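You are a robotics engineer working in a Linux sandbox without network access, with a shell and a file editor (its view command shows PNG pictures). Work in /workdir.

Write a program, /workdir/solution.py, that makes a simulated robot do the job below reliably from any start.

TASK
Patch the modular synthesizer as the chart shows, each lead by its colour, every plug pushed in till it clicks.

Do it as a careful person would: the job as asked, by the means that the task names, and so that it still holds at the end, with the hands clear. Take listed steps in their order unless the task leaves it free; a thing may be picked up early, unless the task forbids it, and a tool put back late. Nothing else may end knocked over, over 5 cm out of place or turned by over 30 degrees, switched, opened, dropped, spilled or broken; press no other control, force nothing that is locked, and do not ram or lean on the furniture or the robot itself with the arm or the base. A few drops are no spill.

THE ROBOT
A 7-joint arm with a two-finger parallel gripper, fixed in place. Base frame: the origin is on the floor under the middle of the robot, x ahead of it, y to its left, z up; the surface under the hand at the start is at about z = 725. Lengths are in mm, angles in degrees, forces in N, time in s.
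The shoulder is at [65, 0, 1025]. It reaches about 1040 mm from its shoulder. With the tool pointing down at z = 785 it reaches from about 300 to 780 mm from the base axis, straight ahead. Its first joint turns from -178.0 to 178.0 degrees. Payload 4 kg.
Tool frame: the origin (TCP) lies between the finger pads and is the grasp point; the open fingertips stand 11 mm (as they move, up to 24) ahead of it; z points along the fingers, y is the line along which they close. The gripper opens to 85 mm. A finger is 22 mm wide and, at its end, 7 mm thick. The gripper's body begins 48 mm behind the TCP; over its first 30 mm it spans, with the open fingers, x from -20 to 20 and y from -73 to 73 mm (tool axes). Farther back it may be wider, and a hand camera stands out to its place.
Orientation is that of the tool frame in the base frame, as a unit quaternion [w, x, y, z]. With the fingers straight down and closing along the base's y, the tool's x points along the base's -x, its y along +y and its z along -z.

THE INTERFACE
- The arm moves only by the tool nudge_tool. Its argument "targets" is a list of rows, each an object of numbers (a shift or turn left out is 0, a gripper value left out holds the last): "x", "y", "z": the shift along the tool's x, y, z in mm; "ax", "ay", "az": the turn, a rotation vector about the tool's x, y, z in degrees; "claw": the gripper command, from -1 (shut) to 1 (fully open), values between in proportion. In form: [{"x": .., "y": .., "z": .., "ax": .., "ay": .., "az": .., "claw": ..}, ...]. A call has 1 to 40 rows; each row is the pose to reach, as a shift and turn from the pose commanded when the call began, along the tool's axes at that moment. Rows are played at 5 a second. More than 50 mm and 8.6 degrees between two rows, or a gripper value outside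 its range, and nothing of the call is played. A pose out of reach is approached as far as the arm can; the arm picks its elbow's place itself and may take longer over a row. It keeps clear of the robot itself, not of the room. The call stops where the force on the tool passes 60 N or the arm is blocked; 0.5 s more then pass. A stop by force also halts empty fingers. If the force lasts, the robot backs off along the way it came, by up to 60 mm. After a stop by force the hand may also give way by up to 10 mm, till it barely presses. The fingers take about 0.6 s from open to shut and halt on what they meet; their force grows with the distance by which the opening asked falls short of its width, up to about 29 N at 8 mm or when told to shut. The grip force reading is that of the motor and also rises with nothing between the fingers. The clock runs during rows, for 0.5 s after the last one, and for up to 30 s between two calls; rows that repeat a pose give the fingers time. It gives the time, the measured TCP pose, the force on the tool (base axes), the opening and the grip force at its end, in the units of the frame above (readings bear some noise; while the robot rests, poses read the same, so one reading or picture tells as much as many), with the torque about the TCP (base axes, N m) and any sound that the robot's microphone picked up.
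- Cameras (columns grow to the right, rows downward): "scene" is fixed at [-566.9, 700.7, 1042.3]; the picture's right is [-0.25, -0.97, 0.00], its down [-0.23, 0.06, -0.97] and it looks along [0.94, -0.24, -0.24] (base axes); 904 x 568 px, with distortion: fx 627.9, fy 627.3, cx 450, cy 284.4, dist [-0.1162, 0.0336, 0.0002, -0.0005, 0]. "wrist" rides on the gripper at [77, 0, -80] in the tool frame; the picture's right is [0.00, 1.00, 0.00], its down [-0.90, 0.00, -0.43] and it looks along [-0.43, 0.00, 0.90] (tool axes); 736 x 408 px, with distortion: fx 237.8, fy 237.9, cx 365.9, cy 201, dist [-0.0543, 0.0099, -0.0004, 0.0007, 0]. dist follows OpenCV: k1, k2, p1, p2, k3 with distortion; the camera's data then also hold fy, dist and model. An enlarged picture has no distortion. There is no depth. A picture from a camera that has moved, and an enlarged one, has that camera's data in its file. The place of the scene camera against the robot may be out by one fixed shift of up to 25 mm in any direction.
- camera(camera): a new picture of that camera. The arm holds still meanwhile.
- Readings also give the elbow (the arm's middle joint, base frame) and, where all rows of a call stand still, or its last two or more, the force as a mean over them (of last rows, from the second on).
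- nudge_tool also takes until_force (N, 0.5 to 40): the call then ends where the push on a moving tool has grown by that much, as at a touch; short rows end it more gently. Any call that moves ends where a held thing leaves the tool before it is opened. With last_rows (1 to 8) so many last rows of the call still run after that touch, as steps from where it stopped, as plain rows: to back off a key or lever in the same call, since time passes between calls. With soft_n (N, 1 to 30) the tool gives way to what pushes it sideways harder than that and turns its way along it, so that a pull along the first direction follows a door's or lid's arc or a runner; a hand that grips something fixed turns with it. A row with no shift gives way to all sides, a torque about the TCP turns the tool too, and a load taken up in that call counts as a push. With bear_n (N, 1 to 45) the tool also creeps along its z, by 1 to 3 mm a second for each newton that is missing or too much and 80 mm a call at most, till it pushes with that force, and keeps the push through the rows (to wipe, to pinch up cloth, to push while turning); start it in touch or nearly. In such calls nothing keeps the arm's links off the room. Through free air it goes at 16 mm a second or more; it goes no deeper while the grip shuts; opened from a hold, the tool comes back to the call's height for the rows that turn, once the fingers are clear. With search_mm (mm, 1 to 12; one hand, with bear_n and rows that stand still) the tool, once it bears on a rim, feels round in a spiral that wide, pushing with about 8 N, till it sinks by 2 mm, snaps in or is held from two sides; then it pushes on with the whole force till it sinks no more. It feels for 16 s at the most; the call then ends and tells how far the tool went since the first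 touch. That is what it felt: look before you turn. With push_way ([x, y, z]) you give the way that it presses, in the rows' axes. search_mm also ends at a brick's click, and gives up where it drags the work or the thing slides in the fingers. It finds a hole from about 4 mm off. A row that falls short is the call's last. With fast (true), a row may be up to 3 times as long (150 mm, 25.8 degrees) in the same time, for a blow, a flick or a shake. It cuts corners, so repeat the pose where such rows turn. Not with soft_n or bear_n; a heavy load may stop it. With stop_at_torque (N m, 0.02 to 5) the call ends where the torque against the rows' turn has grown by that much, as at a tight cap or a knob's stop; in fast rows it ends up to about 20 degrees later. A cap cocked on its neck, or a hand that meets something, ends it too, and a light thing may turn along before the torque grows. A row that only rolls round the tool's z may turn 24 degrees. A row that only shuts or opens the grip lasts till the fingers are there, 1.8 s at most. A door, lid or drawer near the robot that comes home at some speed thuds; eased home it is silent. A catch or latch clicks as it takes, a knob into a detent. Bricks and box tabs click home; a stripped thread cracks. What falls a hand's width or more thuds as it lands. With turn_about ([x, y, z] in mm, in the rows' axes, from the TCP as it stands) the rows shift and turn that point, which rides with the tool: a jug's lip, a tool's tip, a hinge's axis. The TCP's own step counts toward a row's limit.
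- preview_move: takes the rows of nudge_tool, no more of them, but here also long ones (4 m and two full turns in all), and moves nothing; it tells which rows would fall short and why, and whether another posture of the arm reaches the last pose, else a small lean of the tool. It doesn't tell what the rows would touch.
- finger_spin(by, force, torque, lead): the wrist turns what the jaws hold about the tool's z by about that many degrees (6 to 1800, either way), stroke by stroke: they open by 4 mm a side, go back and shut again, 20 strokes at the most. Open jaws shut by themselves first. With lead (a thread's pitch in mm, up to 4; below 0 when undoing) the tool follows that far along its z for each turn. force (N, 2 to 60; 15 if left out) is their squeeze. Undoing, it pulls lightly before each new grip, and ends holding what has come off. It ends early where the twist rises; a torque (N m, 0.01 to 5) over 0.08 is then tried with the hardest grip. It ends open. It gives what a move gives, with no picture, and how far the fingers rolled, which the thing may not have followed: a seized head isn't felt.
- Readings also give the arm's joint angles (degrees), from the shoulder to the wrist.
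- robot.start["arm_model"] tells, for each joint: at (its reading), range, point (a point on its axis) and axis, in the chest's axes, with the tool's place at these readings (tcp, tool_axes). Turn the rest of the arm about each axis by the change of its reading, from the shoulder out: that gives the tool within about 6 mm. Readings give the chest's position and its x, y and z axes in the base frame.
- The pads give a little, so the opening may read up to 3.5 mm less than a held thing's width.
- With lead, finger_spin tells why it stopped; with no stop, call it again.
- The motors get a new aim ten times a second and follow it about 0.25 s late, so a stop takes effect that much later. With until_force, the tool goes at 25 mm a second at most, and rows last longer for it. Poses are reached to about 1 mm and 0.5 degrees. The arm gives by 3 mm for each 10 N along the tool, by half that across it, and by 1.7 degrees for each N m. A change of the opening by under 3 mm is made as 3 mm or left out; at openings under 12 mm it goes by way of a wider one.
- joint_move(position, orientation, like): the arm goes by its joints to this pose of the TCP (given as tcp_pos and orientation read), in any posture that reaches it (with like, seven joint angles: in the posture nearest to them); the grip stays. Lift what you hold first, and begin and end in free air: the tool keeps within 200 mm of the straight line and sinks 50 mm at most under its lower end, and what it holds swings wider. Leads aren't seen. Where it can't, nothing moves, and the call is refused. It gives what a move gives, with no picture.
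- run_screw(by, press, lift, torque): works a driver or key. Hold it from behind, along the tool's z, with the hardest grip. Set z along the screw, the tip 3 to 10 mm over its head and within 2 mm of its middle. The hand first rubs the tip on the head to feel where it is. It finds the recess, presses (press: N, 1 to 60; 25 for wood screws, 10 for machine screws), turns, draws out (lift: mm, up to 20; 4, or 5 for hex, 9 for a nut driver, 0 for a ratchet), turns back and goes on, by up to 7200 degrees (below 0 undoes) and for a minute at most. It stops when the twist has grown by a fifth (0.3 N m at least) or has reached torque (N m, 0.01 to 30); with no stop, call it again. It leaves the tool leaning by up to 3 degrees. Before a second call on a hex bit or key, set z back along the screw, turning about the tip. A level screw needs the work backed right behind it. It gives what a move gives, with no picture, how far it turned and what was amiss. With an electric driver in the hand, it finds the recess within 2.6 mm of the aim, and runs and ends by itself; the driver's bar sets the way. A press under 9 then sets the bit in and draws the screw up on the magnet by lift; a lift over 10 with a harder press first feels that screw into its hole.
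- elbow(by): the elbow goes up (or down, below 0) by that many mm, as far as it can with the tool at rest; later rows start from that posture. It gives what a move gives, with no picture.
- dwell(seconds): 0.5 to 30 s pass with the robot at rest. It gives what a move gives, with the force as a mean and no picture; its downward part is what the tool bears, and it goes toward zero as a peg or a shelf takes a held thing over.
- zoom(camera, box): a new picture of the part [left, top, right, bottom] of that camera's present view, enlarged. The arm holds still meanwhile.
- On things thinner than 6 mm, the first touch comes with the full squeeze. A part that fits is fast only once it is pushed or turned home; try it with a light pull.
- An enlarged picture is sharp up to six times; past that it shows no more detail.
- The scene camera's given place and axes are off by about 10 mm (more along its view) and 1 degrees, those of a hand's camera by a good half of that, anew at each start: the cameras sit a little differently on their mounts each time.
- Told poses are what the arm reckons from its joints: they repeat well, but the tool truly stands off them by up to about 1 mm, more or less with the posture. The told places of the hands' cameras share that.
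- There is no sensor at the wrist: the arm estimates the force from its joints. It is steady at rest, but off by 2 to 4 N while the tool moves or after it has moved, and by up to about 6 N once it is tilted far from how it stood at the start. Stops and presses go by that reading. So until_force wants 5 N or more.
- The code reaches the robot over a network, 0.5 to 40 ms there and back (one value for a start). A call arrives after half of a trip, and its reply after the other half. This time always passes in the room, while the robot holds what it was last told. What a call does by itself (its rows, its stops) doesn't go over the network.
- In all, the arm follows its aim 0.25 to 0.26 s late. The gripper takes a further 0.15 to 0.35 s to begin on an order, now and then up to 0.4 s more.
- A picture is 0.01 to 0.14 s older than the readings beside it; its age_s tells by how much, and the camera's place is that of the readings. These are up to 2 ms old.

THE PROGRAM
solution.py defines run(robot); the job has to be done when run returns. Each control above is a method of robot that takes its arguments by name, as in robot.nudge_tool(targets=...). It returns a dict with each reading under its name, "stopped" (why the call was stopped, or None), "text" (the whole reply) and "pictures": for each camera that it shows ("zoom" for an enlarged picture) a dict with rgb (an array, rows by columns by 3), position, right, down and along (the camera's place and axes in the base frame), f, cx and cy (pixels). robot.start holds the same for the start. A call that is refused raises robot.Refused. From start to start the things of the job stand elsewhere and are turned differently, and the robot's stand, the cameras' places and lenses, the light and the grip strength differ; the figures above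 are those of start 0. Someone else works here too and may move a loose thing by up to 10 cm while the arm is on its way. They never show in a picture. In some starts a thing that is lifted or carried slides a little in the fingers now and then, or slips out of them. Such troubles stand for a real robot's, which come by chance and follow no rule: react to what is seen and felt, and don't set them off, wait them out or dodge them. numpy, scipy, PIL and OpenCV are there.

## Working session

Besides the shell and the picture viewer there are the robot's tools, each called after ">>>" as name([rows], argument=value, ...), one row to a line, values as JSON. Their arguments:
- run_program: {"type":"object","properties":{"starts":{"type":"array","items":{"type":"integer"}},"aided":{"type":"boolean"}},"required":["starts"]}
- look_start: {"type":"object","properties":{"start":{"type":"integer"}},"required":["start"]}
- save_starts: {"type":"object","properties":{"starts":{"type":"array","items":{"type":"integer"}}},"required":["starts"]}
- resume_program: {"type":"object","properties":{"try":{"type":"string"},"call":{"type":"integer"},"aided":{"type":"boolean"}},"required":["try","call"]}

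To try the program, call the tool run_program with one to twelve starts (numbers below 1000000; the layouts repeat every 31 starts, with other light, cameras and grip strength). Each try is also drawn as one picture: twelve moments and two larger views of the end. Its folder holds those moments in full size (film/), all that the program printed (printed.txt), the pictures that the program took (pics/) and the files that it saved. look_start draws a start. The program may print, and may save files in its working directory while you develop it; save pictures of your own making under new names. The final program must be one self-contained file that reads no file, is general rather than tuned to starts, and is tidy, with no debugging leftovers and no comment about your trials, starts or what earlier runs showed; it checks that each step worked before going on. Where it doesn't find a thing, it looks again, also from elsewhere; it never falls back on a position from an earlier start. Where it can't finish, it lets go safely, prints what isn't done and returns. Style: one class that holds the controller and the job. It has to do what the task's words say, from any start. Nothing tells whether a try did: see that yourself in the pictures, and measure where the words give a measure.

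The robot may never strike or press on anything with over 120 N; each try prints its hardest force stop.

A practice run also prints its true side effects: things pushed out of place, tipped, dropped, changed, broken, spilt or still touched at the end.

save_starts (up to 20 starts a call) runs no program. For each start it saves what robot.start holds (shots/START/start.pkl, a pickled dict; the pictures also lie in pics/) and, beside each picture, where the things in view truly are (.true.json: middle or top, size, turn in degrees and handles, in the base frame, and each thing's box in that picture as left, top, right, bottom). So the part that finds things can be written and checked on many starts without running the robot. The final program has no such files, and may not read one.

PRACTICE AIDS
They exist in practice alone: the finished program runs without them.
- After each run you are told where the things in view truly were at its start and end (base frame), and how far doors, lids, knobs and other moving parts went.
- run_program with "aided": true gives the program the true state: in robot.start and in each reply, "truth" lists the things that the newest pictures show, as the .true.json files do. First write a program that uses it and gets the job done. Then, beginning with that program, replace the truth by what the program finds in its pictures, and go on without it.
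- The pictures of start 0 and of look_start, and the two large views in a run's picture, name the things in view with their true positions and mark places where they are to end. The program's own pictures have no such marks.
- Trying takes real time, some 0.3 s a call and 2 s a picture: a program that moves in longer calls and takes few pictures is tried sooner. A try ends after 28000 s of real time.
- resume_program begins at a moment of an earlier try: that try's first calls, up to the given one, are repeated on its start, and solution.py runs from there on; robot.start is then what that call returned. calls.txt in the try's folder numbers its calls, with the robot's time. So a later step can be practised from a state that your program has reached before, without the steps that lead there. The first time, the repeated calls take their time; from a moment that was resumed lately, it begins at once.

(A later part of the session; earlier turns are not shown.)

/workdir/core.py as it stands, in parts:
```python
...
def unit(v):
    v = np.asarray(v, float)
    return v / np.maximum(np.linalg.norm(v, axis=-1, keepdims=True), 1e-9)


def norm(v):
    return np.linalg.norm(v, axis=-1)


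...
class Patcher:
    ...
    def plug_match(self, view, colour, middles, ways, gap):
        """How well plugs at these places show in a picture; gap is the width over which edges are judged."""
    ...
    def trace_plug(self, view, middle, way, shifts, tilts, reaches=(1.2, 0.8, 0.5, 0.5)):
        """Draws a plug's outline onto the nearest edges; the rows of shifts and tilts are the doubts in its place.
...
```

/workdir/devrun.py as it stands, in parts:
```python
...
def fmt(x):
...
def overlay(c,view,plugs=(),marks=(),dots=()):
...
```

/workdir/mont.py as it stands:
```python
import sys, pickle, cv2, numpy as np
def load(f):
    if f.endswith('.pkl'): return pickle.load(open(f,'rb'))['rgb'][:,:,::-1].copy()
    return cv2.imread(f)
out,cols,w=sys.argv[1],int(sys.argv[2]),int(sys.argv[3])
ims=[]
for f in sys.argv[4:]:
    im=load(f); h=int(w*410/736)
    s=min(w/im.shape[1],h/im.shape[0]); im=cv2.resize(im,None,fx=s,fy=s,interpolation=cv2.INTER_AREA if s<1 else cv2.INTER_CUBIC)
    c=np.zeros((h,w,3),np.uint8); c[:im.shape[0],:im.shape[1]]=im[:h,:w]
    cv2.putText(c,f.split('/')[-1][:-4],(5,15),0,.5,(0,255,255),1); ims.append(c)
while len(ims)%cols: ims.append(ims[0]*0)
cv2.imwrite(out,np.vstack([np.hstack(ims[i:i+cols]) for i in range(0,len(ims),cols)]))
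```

```bash
cd /workdir; sed -n 1720,2000p core.py
```

```text
        points, clear = self.trace_cable(views, colour, start, way, length) if len(views) > 1 else ([], [])
        self.note('CABLE', clear, len(points) and self.table_place(points[::3]))
        [self.show('cable_%d' % i, v, dots=points) for i, v in enumerate(views)]  #dev
        return points, clear, views

    def pinches(self, colour, traced, k, towards):
        """(cost, grasp) for pinching a traced cable at its point k, deep between the pads. Its loose end lies towards 1 or -1."""
        points, clear, views = traced
        if clear[k - 1:k + 2].mean() < 0.25 or clear[:k + 1].mean() < 0.2:
            return []
        along = towards * unit(points[k + 1] - points[k - 1])
        piece = dict(middle=points[k] + 3 * along, way=along)
        beside = sheet(points[k], along, unit(np.cross(along, UP)), np.arange(-11., 12), np.arange(-16., 17))
        crowded = min(self.clutter(view, beside, set(self.patch) - {colour}).mean() for view in views)
        plans = []
        for grasp in self.grasps(piece, (65, 90, 115, -90), self.joints())[:3]:
            p, r = grasp['p'] + np.arange(2., 15, 2)[:, None] * grasp['r'][:, 2], grasp['r']
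            depth = 2 * np.cumprod(self.room(p, np.tile(r, (len(p), 1, 1)), OPEN) > 1).sum()
            grasp.update(p=grasp['p'] + depth * r[:, 2], length=8 * k, along=along)
            plans.append((grasp['cost'] + 300 * crowded + 30 * (grasp['angle'] < 0) + 25 * np.sum(clear[:k] < 0.15)
                          + self.tried_before(piece, grasp), grasp))
        return plans

    def pinch(self, colour, plans):
        """Shuts the fingers on a cable as the cheapest plan has it; gives the grasp, or None."""
        grasp = self.go_over(colour, [(*plan, None) for plan in sorted(plans, key=lambda plan: plan[0])[:10]])
        if grasp is None:
            return None
        self.tried.append((grasp['p'] + 12 * grasp['r'][:, 2], grasp['r']))
        if not self.descend(grasp) and self.off((grasp['p'], grasp['r'])) > 10:
            return None
        self.fingers(0)
        self.note('pinched', self.reading['opening'], grasp['length'])
        return grasp if self.pinches_cable(colour) else None

    def take_by_cable(self, plug):
        """Pinches the cable near a loose plug. Gives a hold for where the plug then is, or None."""
        colour, start, plans = plug['colour'], plug['middle'] - 23 * plug['way'], []
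        traced = self.view_cable(colour, start, -plug['way'], 150, start - 40 * plug['way'], 240)
        for k in range(1, len(traced[0]) - 1, 2):
            for cost, grasp in self.pinches(colour, traced, k, -1):
                chord = grasp['r'].T @ (plug['middle'] - traced[0][k]) * [1, 0, 1]
                grasp['held'] = grasp['r'].T @ (plug['middle'] - grasp['p']), unit(chord), 0.
                plans.append((cost + 4 * k, grasp))
        grasp = self.pinch(colour, plans)
        if grasp is None:
            return None
        self.slack = min(self.slack, TETHER - grasp['length'])
        return grasp['held'] if self.raise_grip() else None

    def haul(self, colour):
        """Fishes out a plug that can't be seen or taken, by its cable, and lays it on the open table."""
        middle = self.on_table([self.table_place(self.tether)[0], -70, 50])
        traced = self.view_cable(colour, self.tether, self.normal(), CABLE - 70, middle, 400)
        grasp = self.pinch(colour, [(cost + 4 * abs(k - 32), dict(grasp, held=None))
                                    for k in range(14, len(traced[0]) - 1, 2)
                                    if self.bench_place(traced[0][k])[1] > -172 or self.support(traced[0][k]) > 20
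                                    for cost, grasp in self.pinches(colour, traced, k, 1)])
        for cost, p, r, end in sorted(self.swings(grasp), key=lambda swing: swing[0])[:40] if grasp else ():
            path = list(zip(p, r))
            if self.room(p, r, OPEN).min() > 3 and self.can_follow(self.joints(), self.aim, path) is not None:
                self.note('HAUL', cost, self.table_place(self.aim[0]), self.table_place(p[[2, -3, -1]]), self.table_place(end))
                self.travel(path, 25, 7)
                self.loose[colour], self.unlifted = [(1., end)], 0
                self.show('scene', None)
                break
        self.withdraw()

    def swings(self, grasp):
        """Yields the ways to lift a pinched cable, swing it round its plugged end and lower it.

        Each has a cost, the tool's places and axes, and where the loose plug will then lie.
        """
        (p0, r0), floor = self.aim, self.on_table([0, 0, 6])[2]
        leash, tail = min(0.82 * grasp['length'], self.slack), CABLE - grasp['length']
        out, along = (p0 - self.tether) * [1, 1, 0], unit(grasp['along'] * [1, 1, 0])
        spread, swung, high = np.array([(.2, 0, .4), (.6, 0, .75), (1, .1, 1), (1, .3, 1), (1, .5, 1), (1, .7, 1),
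                                        (1, .85, .6), (1, 1, 0)]).T
        for angle, share, roll in product(np.radians([-150, -120, -90, -60, -35, 35, 60, 90, 120, 150]), (.55, .7, .85),
                                          np.radians([-60, 0, 60])):
            reach = norm(out) + spread * (share * leash - norm(out))
            low = np.where(swung < 0.5, p0[2], floor + 70)
            p = self.tether + reach[:, None] * (about_z(angle * swung) @ unit(out))
            p[:, 2] = low + high * np.maximum(self.tether[2] + leash * np.sqrt(1 - share ** 2) - low, 0)
            rolls, end = about_z((0.6 * angle + roll) * swung), p0 + (tail + 40) * along
            for bight in p + 45 * rolls @ along:
                lag, behind = np.sqrt(max(tail ** 2 - (bight[2] - floor) ** 2, 0)), (end - bight) * [1, 1, 0]
                end = np.r_[(bight + unit(behind) * min(norm(behind), lag))[:2], floor]
            yield (3 * max(-135 - self.bench_place(end)[1], 0) + 2 * max(50 - self.clearance(end + 45 * UP), 0)
                   + 0.5 * max(abs(norm((end - self.tether)[:2]) - 165) - 25, 0) + 12 * abs(angle) + 8 * abs(roll)
                   + 60 * max(1 - self.clearance(p[-1]) / 70, 0)), p, rolls @ r0, end

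    def lay_down(self, colour, held, onward=False):
        """Lays the held plug on the table or, if there is no way to, on what is below; tells whether it is on the table."""
        self.raise_elbow()
        for tries in (1, 2, 3):
            way = self.way_to_table(colour, held, self.aim, self.joints(), onward)
            there = way is not None and self.travel(way[0], 25, 7)
            if there:
                self.raise_elbow()
                self.move((way[1][0] + 12 * UP, way[1][1]), way[1], step=5, settle=1, until_force=11)
                self.note('down', self.off(way[1]), self.pose()[0][2] - way[1][0][2], self.reading['opening'])
                if self.pose()[0][2] < way[1][0][2] + 4.5 or tries == 3 or not self.holds():
                    break
                self.uneven.append(way[1][0] + way[1][1] @ held[0])
                self.shift(40 * UP)
            elif self.trail and tries < 3:
                self.retrace()
            else:
                p, r = self.aim[0] - np.arange(0, 300, 4.)[:, None] * UP, self.aim[1]
                free = np.cumprod(self.room(p, np.tile(r, (len(p), 1, 1)), OPEN) > 2).sum()
                self.move((p[max(free - 1, 0)], r), step=5, until_force=11)
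                break
        self.note('laid', there, self.table_place(self.pose()[0] + self.pose()[1] @ held[0]), self.force())
        self.loose[colour] = [(1., self.pose()[0] + self.pose()[1] @ held[0])]
        return there and self.off(way[1]) < 12 and self.reading['opening'] > 1

    def regrip(self, colour, held):
        """Lays the held plug down and takes it again from behind; the fingers stay round it. Gives the hold, or None."""
        if not self.lay_down(colour, held, self.holds() and held[1][0] > 0):
            return None
        by_barrel = self.holds()
        self.fingers(CAGE if by_barrel else OPEN)
        self.slack = self.slack if by_barrel else TETHER
        (p, r), q = self.pose(), self.joints()
        plug = self.as_laid(colour, held, (p, r)) if by_barrel else self.examine(colour, p + r @ held[0], 45.)
        self.note('REGRIP', plug and (plug.get('match'), self.table_place(plug['middle']), plug['way'] @ level_axes(self.yaw)))
        if not plug:
            return None
        plans = self.direct_plans(plug, q, r[:, 1]) + ([] if by_barrel else self.indirect_plans(plug, q, r[:, 1]))
        for grasp in self.regrips(plug, plans, self.aim, q):
            if self.in_reach([(grasp['p'], grasp['r'])]):
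                self.tried.append((plug['middle'], grasp['r']))
                return self.lift(plug, grasp['angle']) if self.skim(grasp) else None
        return None

    def fit_held(self, view, colour, middle, way, y):
        """Where a picture shows the plug that was last at this place between the pads, which close along y.

        Gives its middle, its way, and how well it shows. If it shows well nowhere, it is left where it was.
        """
        across = unit(np.cross(y, way))
        tinted = None if colour == 'white' else colour

        def merit(fit):
            return fit[2] + self.plug_match(view, tinted, fit[0][None], fit[1][None], 0.8)[0]

        best = kept = self.trace_plug(view, middle, way, [0.3 * way, 0.2 * across, 0.4 * y], [0.008 * across, 0.01 * y])
        highest = merit(kept) + 0.12
        near = np.arange(-9, 12.1, 0.75), np.arange(-36, 55, 3), [0], [-0.6, 0, 0.6]
        wide = np.arange(-20, 12.1, 1.), np.arange(-40, 81, 4), np.array([-18, -13, -8, -4, 0, 4, 8, 13, 18]), [0]
        for ranges, gap, skewing in ((near, 0.8, 0.02), (wide, 1., 0.05)):
            slide, tilt, skew, side = (a.reshape(-1, 1) for a in np.meshgrid(*ranges))
            ways = unit(np.cos(np.radians(tilt)) * way + np.sin(np.radians(tilt)) * across + np.radians(skew) * y)
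            middles = middle - 6 * way + (6 + slide) * ways + side * y
            score = self.plug_match(view, tinted, middles, ways, gap)
            score -= 0.04 * np.sqrt(np.abs(slide) / 3 + np.abs(tilt) / 8.6)[:, 0]
            for _ in range(3):
                k = score.argmax()
                aside = unit(np.cross(y, ways[k]))
                fit = self.trace_plug(view, middles[k], ways[k], [2 * ways[k], 1.2 * aside, 0.6 * y], [0.08 * aside, skewing * y])
                if merit(fit) - 0.002 * between(fit[1], way) > highest:
                    best, highest = fit, merit(fit) - 0.002 * between(fit[1], way)
                score[norm(middles + TIP * ways - middles[k] - TIP * ways[k]) < 3] = -np.inf
            if best[2] > 0.6:
                break
        return best if best[2] > 0.5 else kept

    def look_at_held(self, colour, held):
        """The hold as a picture shows it (the plug's middle and way, and how well it shows), and the picture."""
        p, r = self.pose()
        view = self.close_up(p + r @ (held[0] + 3 * held[1]), 58)
        middle, way, match = self.fit_held(view, colour, p + r @ held[0], r @ held[1], r[:, 1])
        now = r.T @ (middle - p), r.T @ way, match
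        self.note('held', match, 'tip', now[0] + TIP * now[1], 'angle', np.degrees(np.arctan2(now[1][0], now[1][2])), np.degrees(now[1][1]), 'was', held[0] + TIP * held[1], np.degrees(np.arctan2(held[1][0], held[1][2])))
        self.show('held_' + colour, view, [(match, middle, way)])
        return now, view

    # ---- Plugging in

    def fit_for_jack(self, held):
        """Whether the plug stands far enough and straight enough out of the fingers to be plugged in."""
        middle, way = held[:2]
        return self.holds() and between(way, UP) < 52 and way[0] > 0 and abs(way[1]) < 0.17 and middle[2] + TIP * way[2] > 37

    def tip_place(self, held, jack):
        """Where the held plug's tip is, from the jack, in the panel's axes."""
        p, r = self.pose()
        return (p + r @ (held[0] + TIP * held[1]) - self.on_panel(JACKS[jack])) @ panel_axes(self.yaw)

    def lined_up(self, held, target):
        """The pose that stands the held plug square to the panel with its tip at target."""
        n = self.normal()
        return self.holding(held, target + TIP * n, frame(-n, np.cross(self.aim[1][:, 1], -n)))

    def hole_in(self, view, jack):
        """Where a picture shows the jack, on the panel, or None."""
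        rings = self.find_rings(view, 5, [jack], 0.55)
        return self.onto_panel(view, rays(view, rings[jack])[0]) if rings else None

    def onto_panel(self, view, ray):
        return view['eye'] + ray * ((self.origin - view['eye']) @ self.normal()) / (ray @ self.normal())

    def enter(self, colour, jack, held):
        """Sets the held plug's pin into the jack and pushes. Tells whether it is in, and gives the hold."""
        n, hole = self.normal(), self.on_panel(JACKS[jack])
        aim = np.zeros(3)
        if not self.glide(self.lined_up(held, hole + 50 * n), step=18):
            return False, held
        self.move(self.lined_up(held, hole + 12 * n), step=5, settle=1, until_force=12)
        for count, (lengthwise, sideways) in enumerate(((1.5, 0), (-3, 0), (1.5, 1.5), (0, -3), (0, 0))):
            if not self.holds():
                break
            held, view = self.look_at_held(colour, held)
            if not self.fit_for_jack(held) or (held[2] < 0.45 and count >= 2):
                break
            seen, self.aim = self.hole_in(view, jack), self.pose()
            if seen is not None and not aim.any():
                aim = (seen - hole) * max(0.7, 1 - 0.6 / norm(seen - hole))
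            place = self.tip_place(held, jack) - aim @ panel_axes(self.yaw)
            if norm(place[:2]) > 0.7 or place[2] > 16:
                self.move(self.lined_up(held, hole + aim + 8 * n), step=4, settle=1, until_force=12)
            self.note('above', self.tip_place(held, jack), seen is not None, aim @ panel_axes(self.yaw), self.force() @ panel_axes(self.yaw))
            if self.tip_place(held, jack)[2] > 16:
                break
            self.move(self.lined_up(held, hole + aim - 9 * n), step=2.5, settle=1, until_force=8)
            self.note('touch', self.tip_place(held, jack), self.force() @ panel_axes(self.yaw), self.reading.get('heard'))
            firm = self.tip_place(held, jack)[2] < -3 and self.push(held, jack, 20)
            if self.clicked:
                return True, held
            held, view = self.look_at_held(colour, held)
            height = self.tip_place(held, jack)[2]
            self.note('stands', firm, height)
            if firm and (height < -5.5 or held[2] < 0.45):
                return True, held
            seen = self.hole_in(view, jack)
            p, r = self.pose()
            tip = p + r @ (held[0] + TIP * held[1])
            if seen is not None and held[2] > 0.45 and abs(height) < 5.5:
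                miss = self.onto_panel(view, tip - view['eye']) - seen
                aim = tip - height * n - hole - miss
                self.note('missed by', miss @ panel_axes(self.yaw))
            else:
                aim = aim + lengthwise * np.cross(n, r[:, 1]) + sideways * r[:, 1]
            self.move((p + (10 - min(height, 0)) * n, r), step=5, settle=1)
        return False, held

    def push(self, held, jack, most):
        """Pushes the plug on, with a slight twist to and fro, till it clicks, slides, or the force grows too large.

        Tells whether it clicked or stood firm against the push.
        """
        n, hole, hardest = self.normal(), self.on_panel(JACKS[jack]), 0
        along = self.aim[1][:, 2]
        onward = -n + 0.4 * (along - n * (along @ n))
        for shift in [-n * (self.tip_place(held, jack)[2] + DETENT) + 3.5 * onward] + [2.5 * onward] * 6:
            p, r = self.aim[0] + shift, self.aim[1]
            twists = [turn(np.radians(angle) * n) for angle in (5, -5, 0)]
            self.move(*[(hole + twist @ (p - hole), twist @ r) for twist in twists], step=3, swing=5, settle=1)
            self.note('push', self.tip_place(held, jack), self.force() @ panel_axes(self.yaw), self.reading.get('heard'))
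            hardest = max(hardest, self.force() @ n)
            if self.clicked or hardest > most or self.tip_place(held, jack)[2] < -SEATED - 1:
                break
        self.move(self.pose(), step=3)
        return self.clicked or hardest > 12

    def press_home(self, jack):
        """Grips a plug that stands in its jack afresh, by its barrel or behind that, and pushes till it clicks.

        Tells whether a plug does stand there.
        """
        for angle, behind, most in ((20, 0, 24), (8, 11, 32), (25, -2, 26), (8, 13, 38)):
            if self.clicked:
                break
            self.fingers(OPEN)
            middle, way = self.in_hand(30)
            swing = turn([0, np.radians(angle - 30), 0])
            held = [0, 0, 20] + swing @ (middle + behind * way - [0, 0, 20]), swing @ way
            if self.move(self.lined_up(held, self.on_panel(JACKS[jack] - DETENT * UP)), step=5, settle=1, until_force=16):
                opening = self.fingers(0)
                self.note('regripped in jack', angle, behind, opening)
```

```bash
cd /workdir; sed -n 2000,2200p core.py
```

```text
                self.note('regripped in jack', angle, behind, opening)
                if behind == 0 and opening < 9:
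                    return False
                if 3.5 < opening < 13.5:
                    self.push(held, jack, most)
        return True

    def go_over_jack(self, jacks, held, avoid=()):
        """Carries the hand to over one of the jacks; gives the seating, or None. Leans near avoid are costly."""
        seatings = [(s['cost'] + self.jack_cost(jack, jacks, self.aim[0])
                     + sum(40 * (between(s['r'][:, 1], other) < 35) for other in avoid), s)
                    for jack in jacks for s in self.seatings(jack, held, self.aim[1], self.joints())[::2]]
        for cost, seating in sorted(seatings, key=lambda pair: pair[0])[:12]:
            onward, seat = self.way_to_jack(self.aim, self.joints(), seating), (seating['p'], seating['r'])
            if self.can_follow(self.joints(), self.aim, onward and onward + [seat]) is not None and self.travel(onward, 25, 7):
                self.among_cables = True
                self.raise_elbow()
                self.note('carry', seating['jack'], seating['lean'], seating['twist'], cost, self.joints())
                if self.in_reach([seat]):
                    return seating
        return None

    def insert(self, colour, held):
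        """Carries the held plug to one of the jacks and pushes it home. Gives the hold if it still has it, or None."""
        missed = []
        while len(missed) < 2 and self.fit_for_jack(held) and held[2] > 0.42:
            seating = self.go_over_jack(self.missing(colour), held, missed)
            if seating is None:
                break
            view = self.picture()
            self.show('over', view)
            if self.has_shifted(view):
                continue
            jack, self.clicked = seating['jack'], False
            entered, held = self.enter(colour, jack, held)
            if entered:
                if self.press_home(jack):
                    self.plugged[jack], self.tried = colour, []
                    self.unclicked |= set() if self.clicked else {jack}
                self.note('INSERTED' if self.clicked else 'UNCLICKED', colour, jack, jack in self.plugged, self.joints(), self.reading['t'])
                return None
            self.note('NOT ENTERED', self.reading['opening'])
            self.misses, self.shaken = self.misses + 1, True
            self.shift(np.clip(80 - self.tip_place(held, jack)[2], 5, 80) * self.normal())
            if not self.holds():
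                self.unsure = True
                return None
            missed.append(seating['r'][:, 1])
            held = self.look_at_held(colour, held)[0]
        return held

    # ---- The job

    def pick_up(self, colour):
        """Finds a loose plug of the colour and takes it. Gives the hold, or None."""
        doubtful = []
        if self.tether is not None and self.unlifted >= 2:
            self.haul(colour)
        for plugs in self.find_plugs(colour):
            costs = [min([plan[0] for plan in self.direct_plans(plug, self.joints())] + [170]) + 100 * self.covered(plug)
                     for plug in plugs]
            self.note('costs', costs, [self.covered(plug) for plug in plugs])
            for plug in (plugs[k] for k in np.argsort(costs)):
                if plug['flat'] or self.confirm(plug):
                    return self.take(plug)
                untried = all(norm(plug['middle'] - middle) > 25 for middle, _ in self.tried)
                if untried and (plug['match'] > 0.6 or self.unlifted > 3):
                    doubtful.append(plug)
        if doubtful:
            return self.take(max(doubtful, key=lambda plug: plug['match']))
        self.unlifted += 1
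        return None

    def plug_in(self, colour):
        """Makes one attempt to put a loose plug of the colour into a jack that the chart gives it."""
        twin = [jack for jack in self.patch[colour] if jack in self.plugged]
        self.tether, self.slack = self.on_panel(JACKS[twin[0]] + 35 * UP) if twin else None, TETHER
        self.note('=====', colour, self.missing(colour), self.reading['t'])
        held = self.pick_up(colour)
        self.unlifted = 0 if held else self.unlifted + 1
        for regrips in range(4):
            held = held and self.insert(colour, held)
            if held is None or self.reading['opening'] < 1:
                break
            if regrips == 3 or self.misses >= 2:
                self.lay_down(colour, held)
                break
            held = self.regrip(colour, held)
        self.tether, self.misses, self.uneven = None, 0, []
        self.withdraw()
        self.show('scene', None)

    def seat_match(self, view, jack, colour):
        """How well a picture shows a plug in the jack as fully in, and as stopped at the catch."""
        n = self.normal()
        places = np.array([(u, v, TIP - depth) for depth in (SEATED, DETENT) for u in (-.6, 0, .6) for v in (-.6, 0, .6)])
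        middles, ways = self.on_panel(JACKS[jack] + places), np.tile(-n, (len(places), 1))
        edges, parts = self.edge_match(view, middles, ways, 0.8)
        match = edges[:, ~np.isin(parts, (METAL, POINT))].mean(1)
        if colour != 'white':
            match = 0.45 * match + 0.55 * self.colour_match(view, colour, middles, ways, 0.8)
        return match.reshape(2, -1).max(1)

    def inspect(self):
        """Looks at the panel from several sides; notes which plugs are in, and which of them aren't fully in."""
        wanted = {jack: colour for colour, jacks in self.patch.items() for jack in jacks}
        matches, popped = {jack: [] for jack in wanted}, self.popped
        self.popped = self.unsure = False
        self.follow_panel()
        for towards in ((0, .1, 1), (-.8, -.3, 1), (0, -1.3, 1), (.8, -.3, 1)):
            self.look_at(self.origin, 270, lambda t, r: 2 * between(t, level_axes(self.yaw) @ towards), tilts=(0, 18, 34, 48))
            view = self.close_up(self.origin + 10 * UP, 185)
            self.show('inspect', view)
            for jack, colour in wanted.items():
                matches[jack].append(self.seat_match(view, jack, colour))
        for jack in matches: self.note('seat', jack, wanted[jack], np.array(matches[jack]).T, jack in self.plugged)
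        for jack, match in matches.items():
            seated, caught = np.sort(match, 0)[-2:].mean(0)
            suspect = popped or jack in self.unclicked
            if jack not in self.plugged:
                if max(seated, caught) > 0.38:
                    self.plugged[jack] = wanted[jack]
                    self.unclicked |= {jack} if caught > seated else set()
            elif max(seated, caught) < (0.19 if suspect else 0.12):
                del self.plugged[jack]
                self.unclicked.discard(jack)
            elif caught > max(seated + (0 if suspect else 0.12), 0.19):
                self.unclicked.add(jack)
            elif jack in self.pushed_again:
                self.unclicked.discard(jack)

    def push_again(self, jack):
        """Goes back to a plug that stands in its jack short of the click, and presses it home."""
        colour, held, self.clicked = self.plugged.pop(jack), self.in_hand(25), False
        self.note('REPAIR', colour, jack)
        self.pushed_again.append(jack)
        stands = True
        if self.go_over_jack([jack], held) and self.glide(self.lined_up(held, self.on_panel(JACKS[jack] + 50 * UP)), step=18):
            stands = self.press_home(jack)
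        if stands:
            self.plugged[jack] = colour
        if self.clicked or not stands:
            self.unclicked.discard(jack)
        self.withdraw()

    def missing(self, colour):
        return [jack for jack in self.patch[colour] if jack not in self.plugged]

    def turn_of(self, colour):
        """Leads that lie in front of the panel go first, before other leads hang over them."""
        places = [(*self.table_place(place), like) for like, place in self.loose.get(colour, [])[:2]]
        return min((abs(u) + 0.5 * v + 500 * max(0.5 - like, 0) for u, v, _, like in places), default=np.inf)

    def patch_all(self):
        """Plugs in what is missing and checks the panel, till a check finds nothing amiss or the time is up."""
        attempts, last, checked = dict.fromkeys(self.patch, 0), None, False
        while self.reading['t'] < TIME_LIMIT:
            waiting = [colour for colour in attempts if self.missing(colour)]
            doubtful = [jack for jack in sorted(self.unclicked) if self.pushed_again.count(jack) < 3]
            if self.popped or self.unsure or not (waiting or checked):
                self.inspect()
                checked = True
            elif self.shaken:
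                self.follow_panel()
            elif waiting:
                colour = min(waiting, key=lambda c: (attempts[c] // 8, len(self.missing(c)), c != last, self.turn_of(c)))
                self.tried, self.unlifted = (self.tried[-7:], self.unlifted) if colour == last else ([], 0)
                self.plug_in(colour)
                attempts[colour], last, checked = attempts[colour] + 1, colour, False
                self.unsure |= attempts[colour] % 8 == 6
            elif doubtful:
                self.push_again(doubtful[0])
                checked = False
            else:
                break

    def run(self):
        self.fingers(OPEN)
        if not self.find_synthesizer():
            print('Nothing is patched: the synthesizer was not found.')
        elif not self.read_chart():
            print('Nothing is patched: the chart could not be read.')
        else:
            for u, v in ((240, -30), (0, -130), (-240, -30)):
                self.look_at(self.on_table([u, v, 0]), 330)
                self.survey()
            self.patch_all()
            self.look_at(self.origin, 430, tilts=(0, 18))
            self.report()

    def report(self):
        faults = [f'the {colour} lead is not in the jack at column {jack[0] + 1}, row {jack[1] + 1}'
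                  for colour in self.patch for jack in self.missing(colour)]
        faults += [f'the plug at column {column + 1}, row {row + 1} has not clicked' for column, row in self.unclicked]
        print('Not done: ' + '; '.join(faults) + '.' if faults else f'All {len(self.plugged)} plugs are in.')


def run(robot):
    Patcher(robot).run()
```

```bash
cd /workdir; rm mode.txt; cat sum.sh; ls runs | tail -15; grep -n -B40 -A3 "NOT ENTERED" runs/023_start26/log.txt | cut -c1-200 | head -120
```

```text
#!/bin/bash
# one line per attempt
python - "$@" <<'P'
import sys,re
for run in sys.argv[1:]:
    out=[];print('##',run)
    for l in open(f'/workdir/runs/{run}/log.txt'):
        w=l.split()
        if len(w)<2: continue
        k=w[1]
        if k=='=====': out.append(f"{w[0]} {w[2][:3]}{'2' if l.count('(')==2 else '1'} t{float(w[-1]):.0f}:"); continue
        if not out: continue
        t={'in':lambda:'s%d'%len(re.findall('True|False',l)),'confirm':lambda:'c','plan':lambda:'P'+w[3],'moved':lambda:'mv','shut':lambda:'sh%.0f'%float(w[2]),'CABLE':lambda:'CAB','pinched':lambda:'pin%.0f'%float(w[2]),'HELD':lambda:'SNAG' if w[3]=='True' else 'h','FOLLOW':lambda:'F(%s)'%' '.join(w[2:]).replace(' 0.00]',']').replace(' 0.0]',']'),'NO':lambda:'NOWAY','no':lambda:'noon','seat':lambda:'I',
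           'REGRIP':lambda:'RG'+('-' if w[2] in('None','False') else ''),'skimmed':lambda:'sk'+w[2],'carry':lambda:'>'+w[2][1]+w[3][0],'touch':lambda:'t','push':lambda:'p','regripped':lambda:'R','INSERTED':lambda:'OK','UNCLICKED':lambda:'UNCLICKED','NOT':lambda:'NOENT','UNWIND':lambda:'UNW',
           'HEARD':lambda:'' if 'snap' in l else '!'+'_'.join(w[2:5]),'move':lambda:'' if 'as much as' in l else 'STOP','SOUGHT':lambda:'seek'+('-' if w[2] in('None','False') else ''),'HAUL':lambda:'HAUL','preview':lambda:'x','rehearsal':lambda:'y','REPAIR':lambda:'REPAIR','SPOILT':lambda:'SPOILT-'+w[2]+w[3],'SHIFTED':lambda:'SHIFTED','laid':lambda:'' if w[2]=='True' else 'laid-'}.get(k)
        if t and t(): out[-1]+=' '+t()
    for o in out: print(re.sub(r'( \S+)(?:\1(?= |$))+',lambda m:m.group(1)+'*%d'%(len(m.group(0))//len(m.group(1))),o)[:260])
P
022_start54
022_start55
022_start56
023_start26
023_start27
023_start28
023_start29
023_start30
023_start4
023_start45
023_start46
023_start5
023_start50
023_start51
023_start56
90-183 face 0.57
91-189 in sight white (0.37 0.34 0.32 0.32 0.31 0.29) ()
92-189 costs () ()
93-190 ===== white ((1 0)) 181.90
94-196 went [25 10 -0 113 -5 53 44] [36 10 13 114 -7 53 47] 190.40
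95-201 went [63 28 -0 94 30 71 104] [59 29 -5 94 32 72 102] 195.30
96-206 went [-3 39 0 87 -25 82 80] [4 39 12 87 -30 85 86] 200.60
97-207 CABLE [0.63 0.70 0.56 0.42 0.63 0.45 0.64 0.63 0.59 0.58 0.54 0.65 0.51 0.65 0.62 0.46 0.62 0.55 0.60 0.53 0.53 0.57 0.55 0.51 0.58 0.56 0.50 0.35 0.53 0.55 0.45 0.20 0.23 0.30 0.20 0.20 0.25 0
98-213 plan 49.40 90 [-7 34 -0 130 -95 28 9] None
99-216 at grasp [0.02 0.74 0.30] [1.50 0.70 -0.20]
100-217 pinched 2.90 192
101-218 slit {'green': np.float32(0.0), 'yellow': np.float32(0.00022658298), 'red': np.float32(0.0), 'blue': np.float32(0.0), 'purple': np.float32(0.0), 'orange': np.float32(0.0)}
102-218 HAUL 75.92 [23.5 -3.6 84.2] [[-23.7 -17.7 215.0] [-134.9 -84.1 215.0] [-197.5 -57.4 76.0]] [-90.5 -91.6 6.0]
103-230    rehearsal failed 5 0 [68 32 35 138 -138 25 -9]
104-230    rehearsal failed 5 0 [68 32 35 138 -138 25 -9]
105-232    rehearsal failed 26 0 [-2 9 -48 122 -154 -21 12]
106-232    rehearsal failed 33 0 [-2 9 -48 122 -154 -21 12]
107-232    rehearsal failed 26 0 [-2 9 -48 122 -154 -21 12]
108-232    rehearsal failed 26 0 [-2 9 -48 122 -154 -21 12]
109-232    rehearsal failed 29 0 [-2 9 -48 122 -154 -21 12]
110-232    rehearsal failed 17 0 [-2 9 -48 122 -154 -21 12]
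111-232    rehearsal failed 39 0 [-2 9 -48 122 -154 -21 12]
112-232    rehearsal failed 25 0 [-2 9 -48 122 -154 -21 12]
113-232    rehearsal failed 18 0 [-2 9 -48 122 -154 -21 12]
114-232    rehearsal failed 21 0 [-2 9 -48 122 -154 -21 12]
115-232 UNWIND [-2 9 -48 122 -154 -21 12]
116-240 went [29 1 0 126 -2 41 9] [24 1 -4 126 -2 41 10] 263.60
117-241 face 0.67
118-242 in sight white (0.54 0.40 0.40 0.37 0.32 0.31) ((0.73 True [-191.4 -20.3 5.9] [-0.19 0.98 0.00]))
119-242 costs (270) (1)
120-242    to table 55.27 [-259.4 95.4 28.0] [0.59 0.81 -0.00] False
121-246 plan 165.67 75 [50 45 0 107 41 28 -68] None
122-248 hover [0.78 0.73] 0.78 [-190.8 -20.2 6.2] [-0.19 0.98 0.00] [58 38 10 106 24 32 -52]
123-250 at grasp [-0.07 0.64 -0.12] [1.10 -0.70 -0.30]
124-251 straddling [0.69] [0.69] [0.80 -0.07 -1.16] 2.73
125-252 shut 11.50 35.40
126-254 held 0.51 tip [16.8 0.6 44.9] angle 47.79 -0.18 was [23.9 0.0 31.2] 75.12
127-260 carry (1 0) 80.00 27.44 53.78 [17 47 2 65 -13 94 -15]
128-262 face 0.55
129-265 held 0.59 tip [24.7 -0.2 31.6] angle 75.56 -0.36 was [16.8 0.6 44.9] 47.79
130:265 NOT ENTERED 11.50
131-267 held 0.53 tip [24.6 0.1 31.6] angle 75.57 -0.21 was [24.7 -0.2 31.6] 75.56
132-267    to table 79.72 [-259.5 95.6 31.4] [0.59 0.81 -0.00] True
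133-274 down 1.81 0.19 11.50
--
264-537 laid True [288.7 25.2 6.4] [1.3 -1.6 1.0]
265-538 REGRIP (None [288.7 25.5 6.0] [0.36 0.93 0.00])
266-541 skimmed 45 [0.94 0.59 0.18] [0.80 0.00 0.50]
267-542 straddling [0.58] [0.71] [3.6 0.8 -7.5] 16.22
268-544 skimmed 60 [0.21 -0.30 -0.09] [-0.30 -0.20 -0.80]
269-545 shut 11.50 33.30
270-547 held 0.62 tip [13.2 0.6 43.0] angle 44.64 0.44 was [21.6 -0.0 37.2] 59.92
271-556 elbow 27.69 [-28 40 -52 81 24 82 -25] [-15 33 -27 81 10 78 -12] [-20 35 -36 81 14 79 -16] 1.40 2.27
272-558 carry (3 0) 90.00 26.71 67.64 [-5 49 -32 69 17 92 -19]
273-560 face 0.63
274-563 held 0.44 tip [13.1 0.9 42.9] angle 44.69 0.97 was [13.2 0.6 43.0] 44.64
275-563 above [0.4 -0.1 12.3] False [0.00 0.00 0.00] [0.70 0.87 -0.32]
276-564    move ended stopped in row 10: the force on the tool changed by as much as was asked; the commanded po 0.00 [1.00 -0.60 1.00] [-4 57 -30 66 19 87 -18]
277-564 touch [0.1 0.3 -2.4] [0.70 1.22 0.62] None
278-565 held 0.46 tip [13.3 0.9 43.0] angle 44.73 1.01 was [13.1 0.9 42.9] 44.69
279-565 stands False -2.66
280-567 held 0.49 tip [13.1 0.9 42.9] angle 44.80 1.11 was [13.3 0.9 43.0] 44.73
281-568 above [0.3 1.8 7.3] False [0.00 1.50 0.00] [1.6 1.0 -0.7]
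282-569    move ended stopped in row 7: the force on the tool changed by as much as was asked; the commanded pos 0.00 [1.10 -0.80 1.20] [-3 57 -29 65 18 87 -18]
283-569 touch [0.2 1.5 -2.6] [0.91 1.36 0.78] None
284-570 held 0.48 tip [13.2 1.2 43.0] angle 44.85 1.20 was [13.1 0.9 42.9] 44.80
285-570 stands False -2.80
286-572 held 0.51 tip [13.2 1.2 43.0] angle 44.89 1.30 was [13.2 1.2 43.0] 44.85
287-573 above [-0.0 -0.7 7.5] False [-0.00 -1.50 -0.00] [1.0 2.1 -0.6]
288-574    move ended stopped in row 7: the force on the tool changed by as much as was asked; the commanded pos 0.00 [1.6 -0.9 2.0] [-4 57 -29 66 18 87 -17]
289-574 touch [-0.2 -1.0 -2.8] [1.1 2.1 1.4] None
290-575 held 0.46 tip [13.3 0.8 43.0] angle 44.91 1.07 was [13.2 1.2 43.0] 44.89
291-575 stands False -2.91
292-577 held 0.49 tip [13.3 1.0 43.0] angle 44.97 1.22 was [13.3 0.8 43.0] 44.91
293-578 above [1.8 -0.7 7.7] False [1.5 -0.0 -0.0] [1.26 1.46 0.00]
294-579    move ended stopped in row 8: the force on the tool changed by as much as was asked; the commanded pos 0.00 [1.8 0.0 1.5] [-4 57 -29 66 18 87 -17]
295-579 touch [1.0 -0.1 -2.8] [0.2 2.2 0.8] None
296-580 held 0.52 tip [13.4 1.3 43.1] angle 45.01 1.27 was [13.3 1.0 43.0] 44.97
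297-580 stands False -2.97
298-582 held 0.52 tip [13.2 1.1 42.8] angle 45.09 1.40 was [13.4 1.3 43.1] 45.01
299-583 above [-1.2 0.5 7.3] False [-1.50 0.01 0.04] [0.72 0.93 -0.45]
300-584    move ended stopped in row 7: the force on the tool changed by as much as was asked; the commanded pos 0.00 [0.70 -1.00 0.80] [-3 58 -28 65 17 88 -17]
301-584 touch [-1.4 0.5 -2.4] [1.07 0.83 0.55] None
302-585 held 0.46 tip [13.5 0.8 43.1] angle 45.12 1.27 was [13.2 1.1 42.8] 45.09
303-585 stands False -2.70
304:586 NOT ENTERED 11.50
305-588 held 0.51 tip [13.2 0.8 42.9] angle 45.12 1.07 was [13.5 0.8 43.1] 45.12
306-592 carry (1 1) 200.00 110.26 63.97 [38 48 -37 106 67 91 -3]
307-594 face 0.58
308-597 held 0.48 tip [13.2 1.1 42.8] angle 45.17 1.03 was [13.2 0.8 42.9] 45.12
309-597 above [-0.2 0.4 12.2] False [0.00 0.00 0.00] [-0.10 -0.09 -0.29]
310-598    move ended stopped in row 10: the force on the tool changed by as much as was asked; the commanded po 0.00 [-0.60 -0.20 0.70] [39 59 -32 103 74 87 -7]
311-598 touch [0.7 -0.3 -2.5] [0.13 -0.34 0.87] None
312-599 held 0.46 tip [13.4 0.8 42.9] angle 45.24 1.02 was [13.2 1.1 42.8] 45.17
313-599 stands False -2.61
314-599 missed by [-8.2 -4.1 0.0]
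315-601 held 0.46 tip [13.4 0.9 42.9] angle 45.25 0.95 was [13.4 0.8 42.9] 45.24
316-602 above [9.3 3.4 8.4] True [8.9 3.5 -0.0] [-0.14 -0.81 -1.09]
317-603    move ended stopped in row 8: the force on the tool changed by as much as was asked; the commanded pos 0.00 [-0.60 -0.80 0.60] [38 58 -32 104 74 86 -7]
318-603 touch [9.3 3.3 -2.6] [0.73 -0.44 0.80] None
319-604 held 0.50 tip [13.5 0.9 43.0] angle 45.28 1.00 was [13.4 0.9 42.9] 45.25
320-604 stands False -2.76
321-604 missed by [-0.05 -0.52 0.00]
322-606 held 0.48 tip [13.3 0.9 42.8] angle 45.32 1.01 was [13.5 0.9 43.0] 45.28
323-606 above [9.3 3.9 10.1] False [9.3 3.8 -0.0] [0.26 -0.99 -1.45]
324-607    move ended stopped in row 8: the force on the tool changed by as much as was asked; the commanded pos 0.00 [-1.20 -0.60 0.50] [38 58 -32 104 74 86 -7]
325-607 touch [9.0 3.1 -2.8] [0.47 -1.01 0.90] None
326-608 held 0.48 tip [13.3 0.9 42.8] angle 45.33 1.02 was [13.3 0.9 42.8] 45.32
327-608 stands False -2.77
328-608 missed by [-0.69 -0.72 0.00]
329-610 held 0.47 tip [13.5 1.2 42.9] angle 45.35 0.91 was [13.3 0.9 42.8] 45.33
330-610 above [9.0 4.0 9.8] False [9.7 3.8 0.0] [-0.23 -0.57 -0.75]
331-611    move ended stopped in row 8: the force on the tool changed by as much as was asked; the commanded pos 0.00 [-1.50 0.40 0.80] [38 58 -31 104 74 85 -7]
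332-611 touch [9.5 3.5 -2.9] [-0.56 -1.09 1.25] None
333-612 held 0.48 tip [13.5 1.0 42.8] angle 45.44 0.97 was [13.5 1.2 42.9] 45.35
334-612 stands False -2.84
335-612 missed by [-0.43 -0.79 -0.00]
336-614 held 0.50 tip [13.5 0.7 42.8] angle 45.46 0.99 was [13.5 1.0 42.8] 45.44
337-614 above [9.7 3.5 9.8] False [9.9 4.1 0.0] [0.42 -0.30 -1.27]
338-615    move ended stopped in row 9: the force on the tool changed by as much as was asked; the commanded pos 0.00 [0.40 -0.70 -0.30] [39 58 -31 104 74 86 -7]
```

```bash
cd /workdir; ls runs/023_start26/d | sed -n '1,200p' | grep jpg | tr '\n' ' '; python mont.py m.jpg 2 736 runs/023_start26/d/0547_held_green.jpg runs/023_start26/d/0560_over.jpg runs/023_start26/d/0563_held_green.jpg runs/023_start26/d/0565_held_green.jpg runs/023_start26/d/0599_held_green.jpg runs/023_start26/d/0604_held_green.jpg
```

```text
0045_chart.jpg 0050_chart.jpg 0072_survey_white.jpg 0073_examine_white.jpg 0074_examine_white.jpg 0081_hover_white.jpg 0084_straddle_white.jpg 0087_held_white.jpg 0091_over.jpg 0094_held_white.jpg 0106_scene.jpg 0109_survey_white.jpg 0110_examine_white.jpg 0111_examine_white.jpg 0112_examine_white.jpg 0113_examine_white.jpg 0114_examine_white.jpg 0115_examine_white.jpg 0118_survey_white.jpg 0119_examine_white.jpg 0120_examine_white.jpg 0123_confirm_white.jpg 0127_hover_white.jpg 0130_straddle_white.jpg 0134_examine_white.jpg 0137_straddle_white.jpg 0142_held_white.jpg 0149_snag.jpg 0150_scene.jpg 0155_scene.jpg 0160_follow.jpg 0163_survey_white.jpg 0164_examine_white.jpg 0165_examine_white.jpg 0166_examine_white.jpg 0167_examine_white.jpg 0168_examine_white.jpg 0169_examine_white.jpg 0172_survey_white.jpg 0173_examine_white.jpg 0174_examine_white.jpg 0175_examine_white.jpg 0176_examine_white.jpg 0177_examine_white.jpg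 0178_examine_white.jpg 0183_survey_white.jpg 0184_examine_white.jpg 0185_examine_white.jpg 0186_examine_white.jpg 0187_examine_white.jpg 0188_examine_white.jpg 0189_examine_white.jpg 0190_scene.jpg 0207_cable_0.jpg 0207_cable_1.jpg 0207_cable_2.jpg 0218_slit_white.jpg 0228_scene.jpg 0241_survey_white.jpg 0242_examine_white.jpg 0248_hover_white.jpg 0251_straddle_white.jpg 0254_held_white.jpg 0262_over.jpg 0265_held_white.jpg 0267_held_white.jpg 0279_straddle_white.jpg 0284_held_white.jpg 0293_straddle_white.jpg 0298_held_white.jpg 0306_straddle_white.jpg 0309_held_white.jpg 0315_over.jpg 0318_held_white.jpg 0325_held_white.jpg 0336_scene.jpg 0339_follow.jpg 0344_survey_red.jpg 0345_examine_red.jpg 0346_examine_red.jpg 0356_hover_red.jpg 0359_straddle_red.jpg 0362_held_red.jpg 0371_over.jpg 0374_held_red.jpg 0385_scene.jpg 0392_survey_red.jpg 0393_examine_red.jpg 0401_hover_red.jpg 0404_straddle_red.jpg 0407_held_red.jpg 0438_scene.jpg 0445_survey_red.jpg 0448_survey_red.jpg 0449_examine_red.jpg 0460_cable_0.jpg 0460_cable_1.jpg 0460_cable_2.jpg 0473_slit_red.jpg 0484_examine_red.jpg 
```

View /workdir/m.jpg

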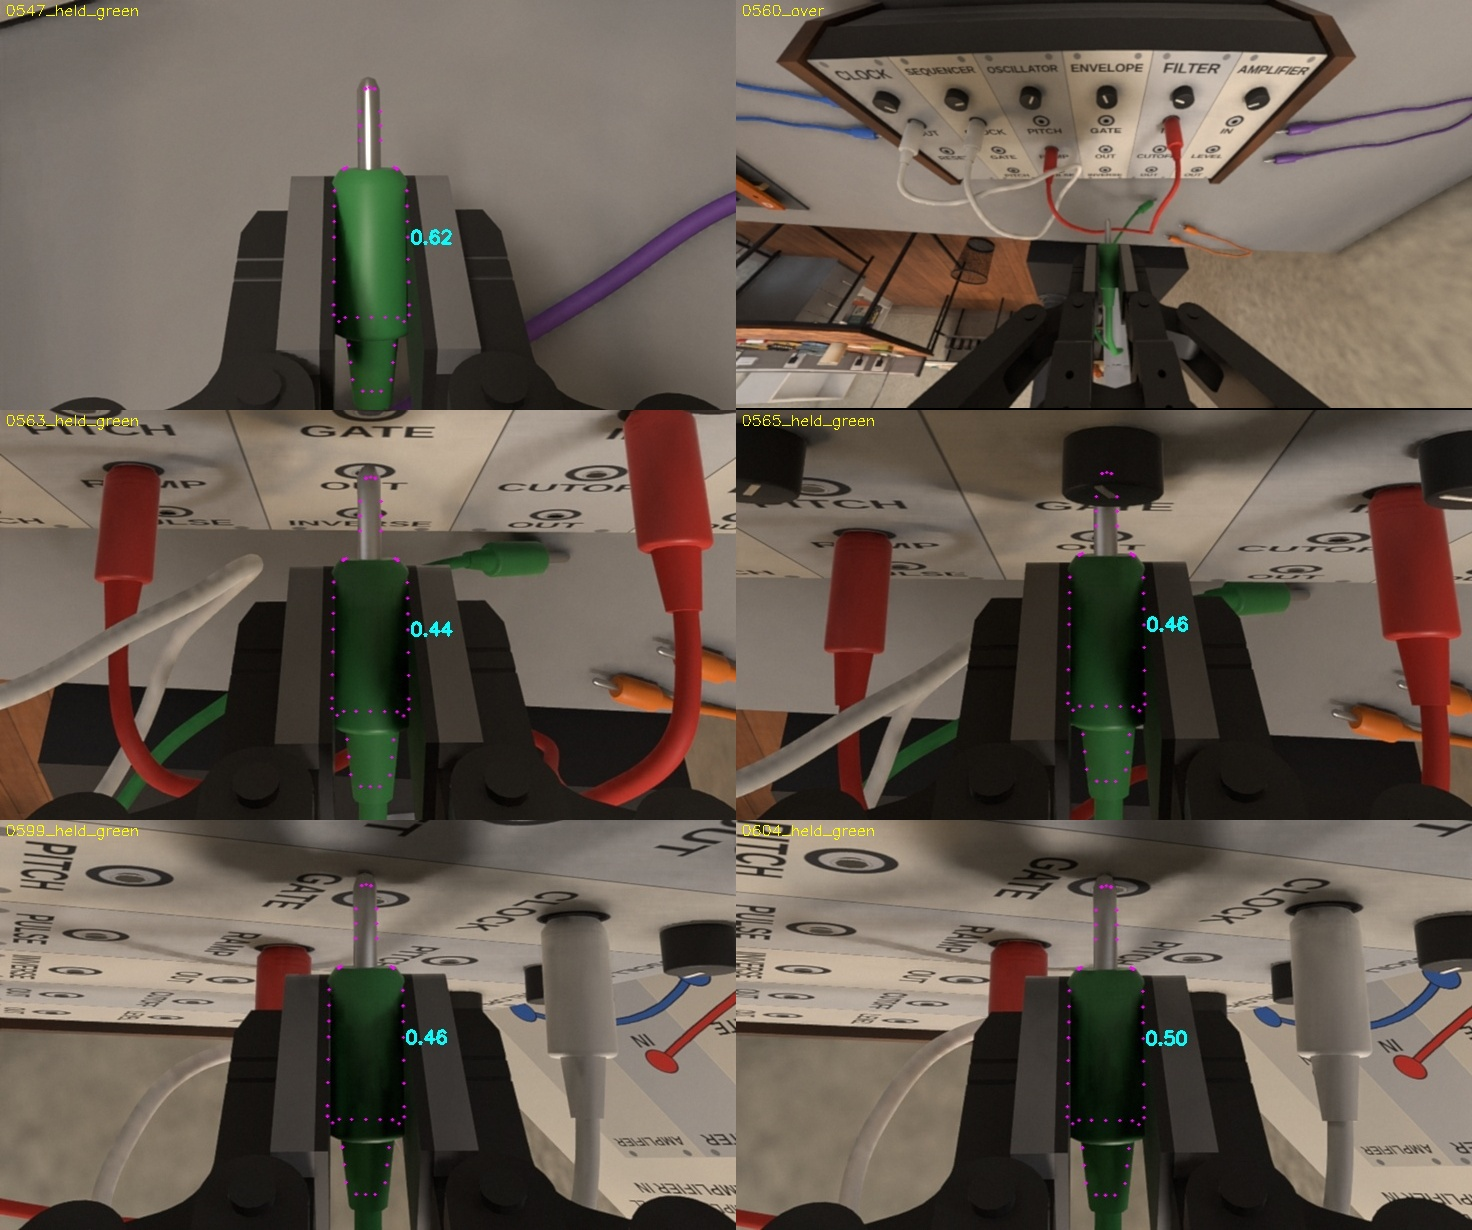

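```bash
cd /workdir; cat > t50.py <<'E'
import sys,pickle,numpy as np,cv2
from devrun import *
from at import *
def load(f):
    run=f.split('/')[1]
    c=Patcher(type('F',(),dict(start=pickle.load(open(f'runs/{run}/start.pkl','rb')),Refused=Exception)))
    d=pickle.load(open(f,'rb'))
    for k,v in d['state'].items(): setattr(c,k,v)
    return c,d
if __name__=='__main__':
  ims=[]
  for f in sys.argv[1:]:
    c,d=load(f); view=d['view']; p,r=view['pose']; colour=f.split('_')[-1][:-4]
    m,mid,way=d['plugs'][0]
    tinted=None if colour=='white' else colour
    x,z,a=(q.ravel() for q in np.meshgrid(np.arange(-20,20,1.),np.arange(0,40,1.),np.radians(np.arange(0,130,4.))))
    y0=(r.T@(mid-p))[1]
    M=p+np.column_stack([x,0*x+y0,z])@r.T; W=np.column_stack([np.sin(a),0*a,np.cos(a)])@r.T
    s=c.plug_match(view,tinted,M,W,0.8)
    res=[]
    for _ in range(8):
        k=s.argmax(); aside=unit(np.cross(r[:,1],W[k]))
        fit=c.trace_plug(view,M[k],W[k],[2*W[k],1.2*aside,0.6*r[:,1]],[0.08*aside,0.02*r[:,1]])
        mm=c.plug_match(view,tinted,fit[0][None],fit[1][None],0.8)[0]
        lm,lw=r.T@(fit[0]-p),r.T@fit[1]
        print(f[-22:],'grid %.2f'%s[k],'share %.2f match %.2f'%(fit[2],mm),'mid',fmt(lm),'tip',fmt(lm+26*lw),'ang %.1f'%np.degrees(np.arctan2(lw[0],lw[2])))
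        res.append((fit[2]+mm,fit))
        s[(norm(M+26*W-M[k]-26*W[k])<3)]=-9
    print('was',m,c.plug_match(view,tinted,mid[None],way[None],0.8)[0],fmt(r.T@(mid-p)))
    b=max(res,key=lambda t:t[0])[1]
    ims.append(cv2.resize(overlay(c,view,[(b[2],b[0],b[1])])[:,200:540],None,fx=2,fy=2))
  cv2.imwrite('m.jpg',np.hstack(ims))
E
time python t50.py runs/023_start26/d/0547_held_green.pkl runs/023_start26/d/0563_held_green.pkl runs/023_start26/d/0254_held_white.pkl
```

```text
/d/0547_held_green.pkl grid 0.70 share 0.63 match 0.69 mid [0.2 0.1 16.7] tip [22.6 -0.2 30.0] ang 59.2
/d/0547_held_green.pkl grid 0.68 share 0.47 match 0.65 mid [-1.5 0.4 19.4] tip [19.3 0.4 35.0] ang 53.2
/d/0547_held_green.pkl grid 0.68 share 0.59 match 0.69 mid [0.2 0.1 16.7] tip [23.5 -0.3 28.3] ang 63.6
/d/0547_held_green.pkl grid 0.66 share 0.56 match 0.64 mid [-3.9 0.3 22.8] tip [16.6 0.5 38.9] ang 51.7
/d/0547_held_green.pkl grid 0.66 share 0.49 match 0.64 mid [-3.3 0.4 22.0] tip [14.2 0.4 41.2] ang 42.4
/d/0547_held_green.pkl grid 0.64 share 0.54 match 0.59 mid [1.7 0.5 14.2] tip [25.3 1.0 25.2] ang 65.1
/d/0547_held_green.pkl grid 0.63 share 0.62 match 0.64 mid [-5.3 0.4 24.9] tip [13.1 0.6 43.3] ang 45.0
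/d/0547_held_green.pkl grid 0.61 share 0.57 match 0.59 mid [-7.5 0.3 28.1] tip [11.8 0.7 45.5] ang 48.0
was 0.6179636137697146 0.6361132104338212 [-5.1 0.4 24.5]
/d/0563_held_green.pkl grid 0.64 share 0.49 match 0.62 mid [1.2 0.4 15.1] tip [23.1 0.6 29.1] ang 57.5
/d/0563_held_green.pkl grid 0.63 share 0.46 match 0.62 mid [1.2 0.4 14.9] tip [24.1 0.5 27.2] ang 61.7
/d/0563_held_green.pkl grid 0.63 share 0.64 match 0.62 mid [0.2 0.2 16.6] tip [21.6 0.1 31.3] ang 55.6
/d/0563_held_green.pkl grid 0.63 share 0.55 match 0.61 mid [0.8 0.3 15.8] tip [20.8 0.4 32.4] ang 50.3
/d/0563_held_green.pkl grid 0.61 share 0.47 match 0.58 mid [-1.9 0.6 19.7] tip [19.1 0.6 35.1] ang 53.7
/d/0563_held_green.pkl grid 0.59 share 0.40 match 0.60 mid [-1.4 0.5 18.8] tip [16.9 0.7 37.2] ang 44.8
/d/0563_held_green.pkl grid 0.58 share 0.46 match 0.58 mid [3.0 0.3 12.8] tip [26.7 0.4 23.5] ang 65.7
/d/0563_held_green.pkl grid 0.57 share 0.42 match 0.58 mid [-4.1 0.7 22.6] tip [13.4 0.7 41.9] ang 42.1
was 0.44187405572981514 0.5578808772494619 [-5.2 0.4 24.4]
/d/0254_held_white.pkl grid 0.53 share 0.47 match 0.54 mid [-0.9 0.7 26.1] tip [16.3 0.6 45.6] ang 41.4
/d/0254_held_white.pkl grid 0.51 share 0.48 match 0.49 mid [-3.7 0.7 30.4] tip [14.5 0.8 49.0] ang 44.4
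/d/0254_held_white.pkl grid 0.48 share 0.48 match 0.54 mid [-0.3 0.7 25.2] tip [16.8 0.6 44.8] ang 41.1
/d/0254_held_white.pkl grid 0.46 share 0.54 match 0.46 mid [-7.1 0.6 35.2] tip [13.0 0.9 51.8] ang 50.4
/d/0254_held_white.pkl grid 0.45 share 0.46 match 0.47 mid [-3.3 0.7 28.4] tip [18.7 0.7 42.2] ang 58.0
/d/0254_held_white.pkl grid 0.42 share 0.56 match 0.42 mid [-8.9 0.7 38.1] tip [12.1 0.9 53.6] ang 53.5
/d/0254_held_white.pkl grid 0.42 share 0.43 match 0.43 mid [-2.0 0.4 27.4] tip [21.8 0.6 37.9] ang 66.3
/d/0254_held_white.pkl grid 0.41 share 0.39 match 0.43 mid [8.9 0.9 10.7] tip [20.7 0.4 33.8] ang 27.0
was 0.5102034512328364 0.5098748839032579 [-2.5 0.7 27.5]
real	0m6.649s
user	0m5.182s
sys	0m1.711s
```

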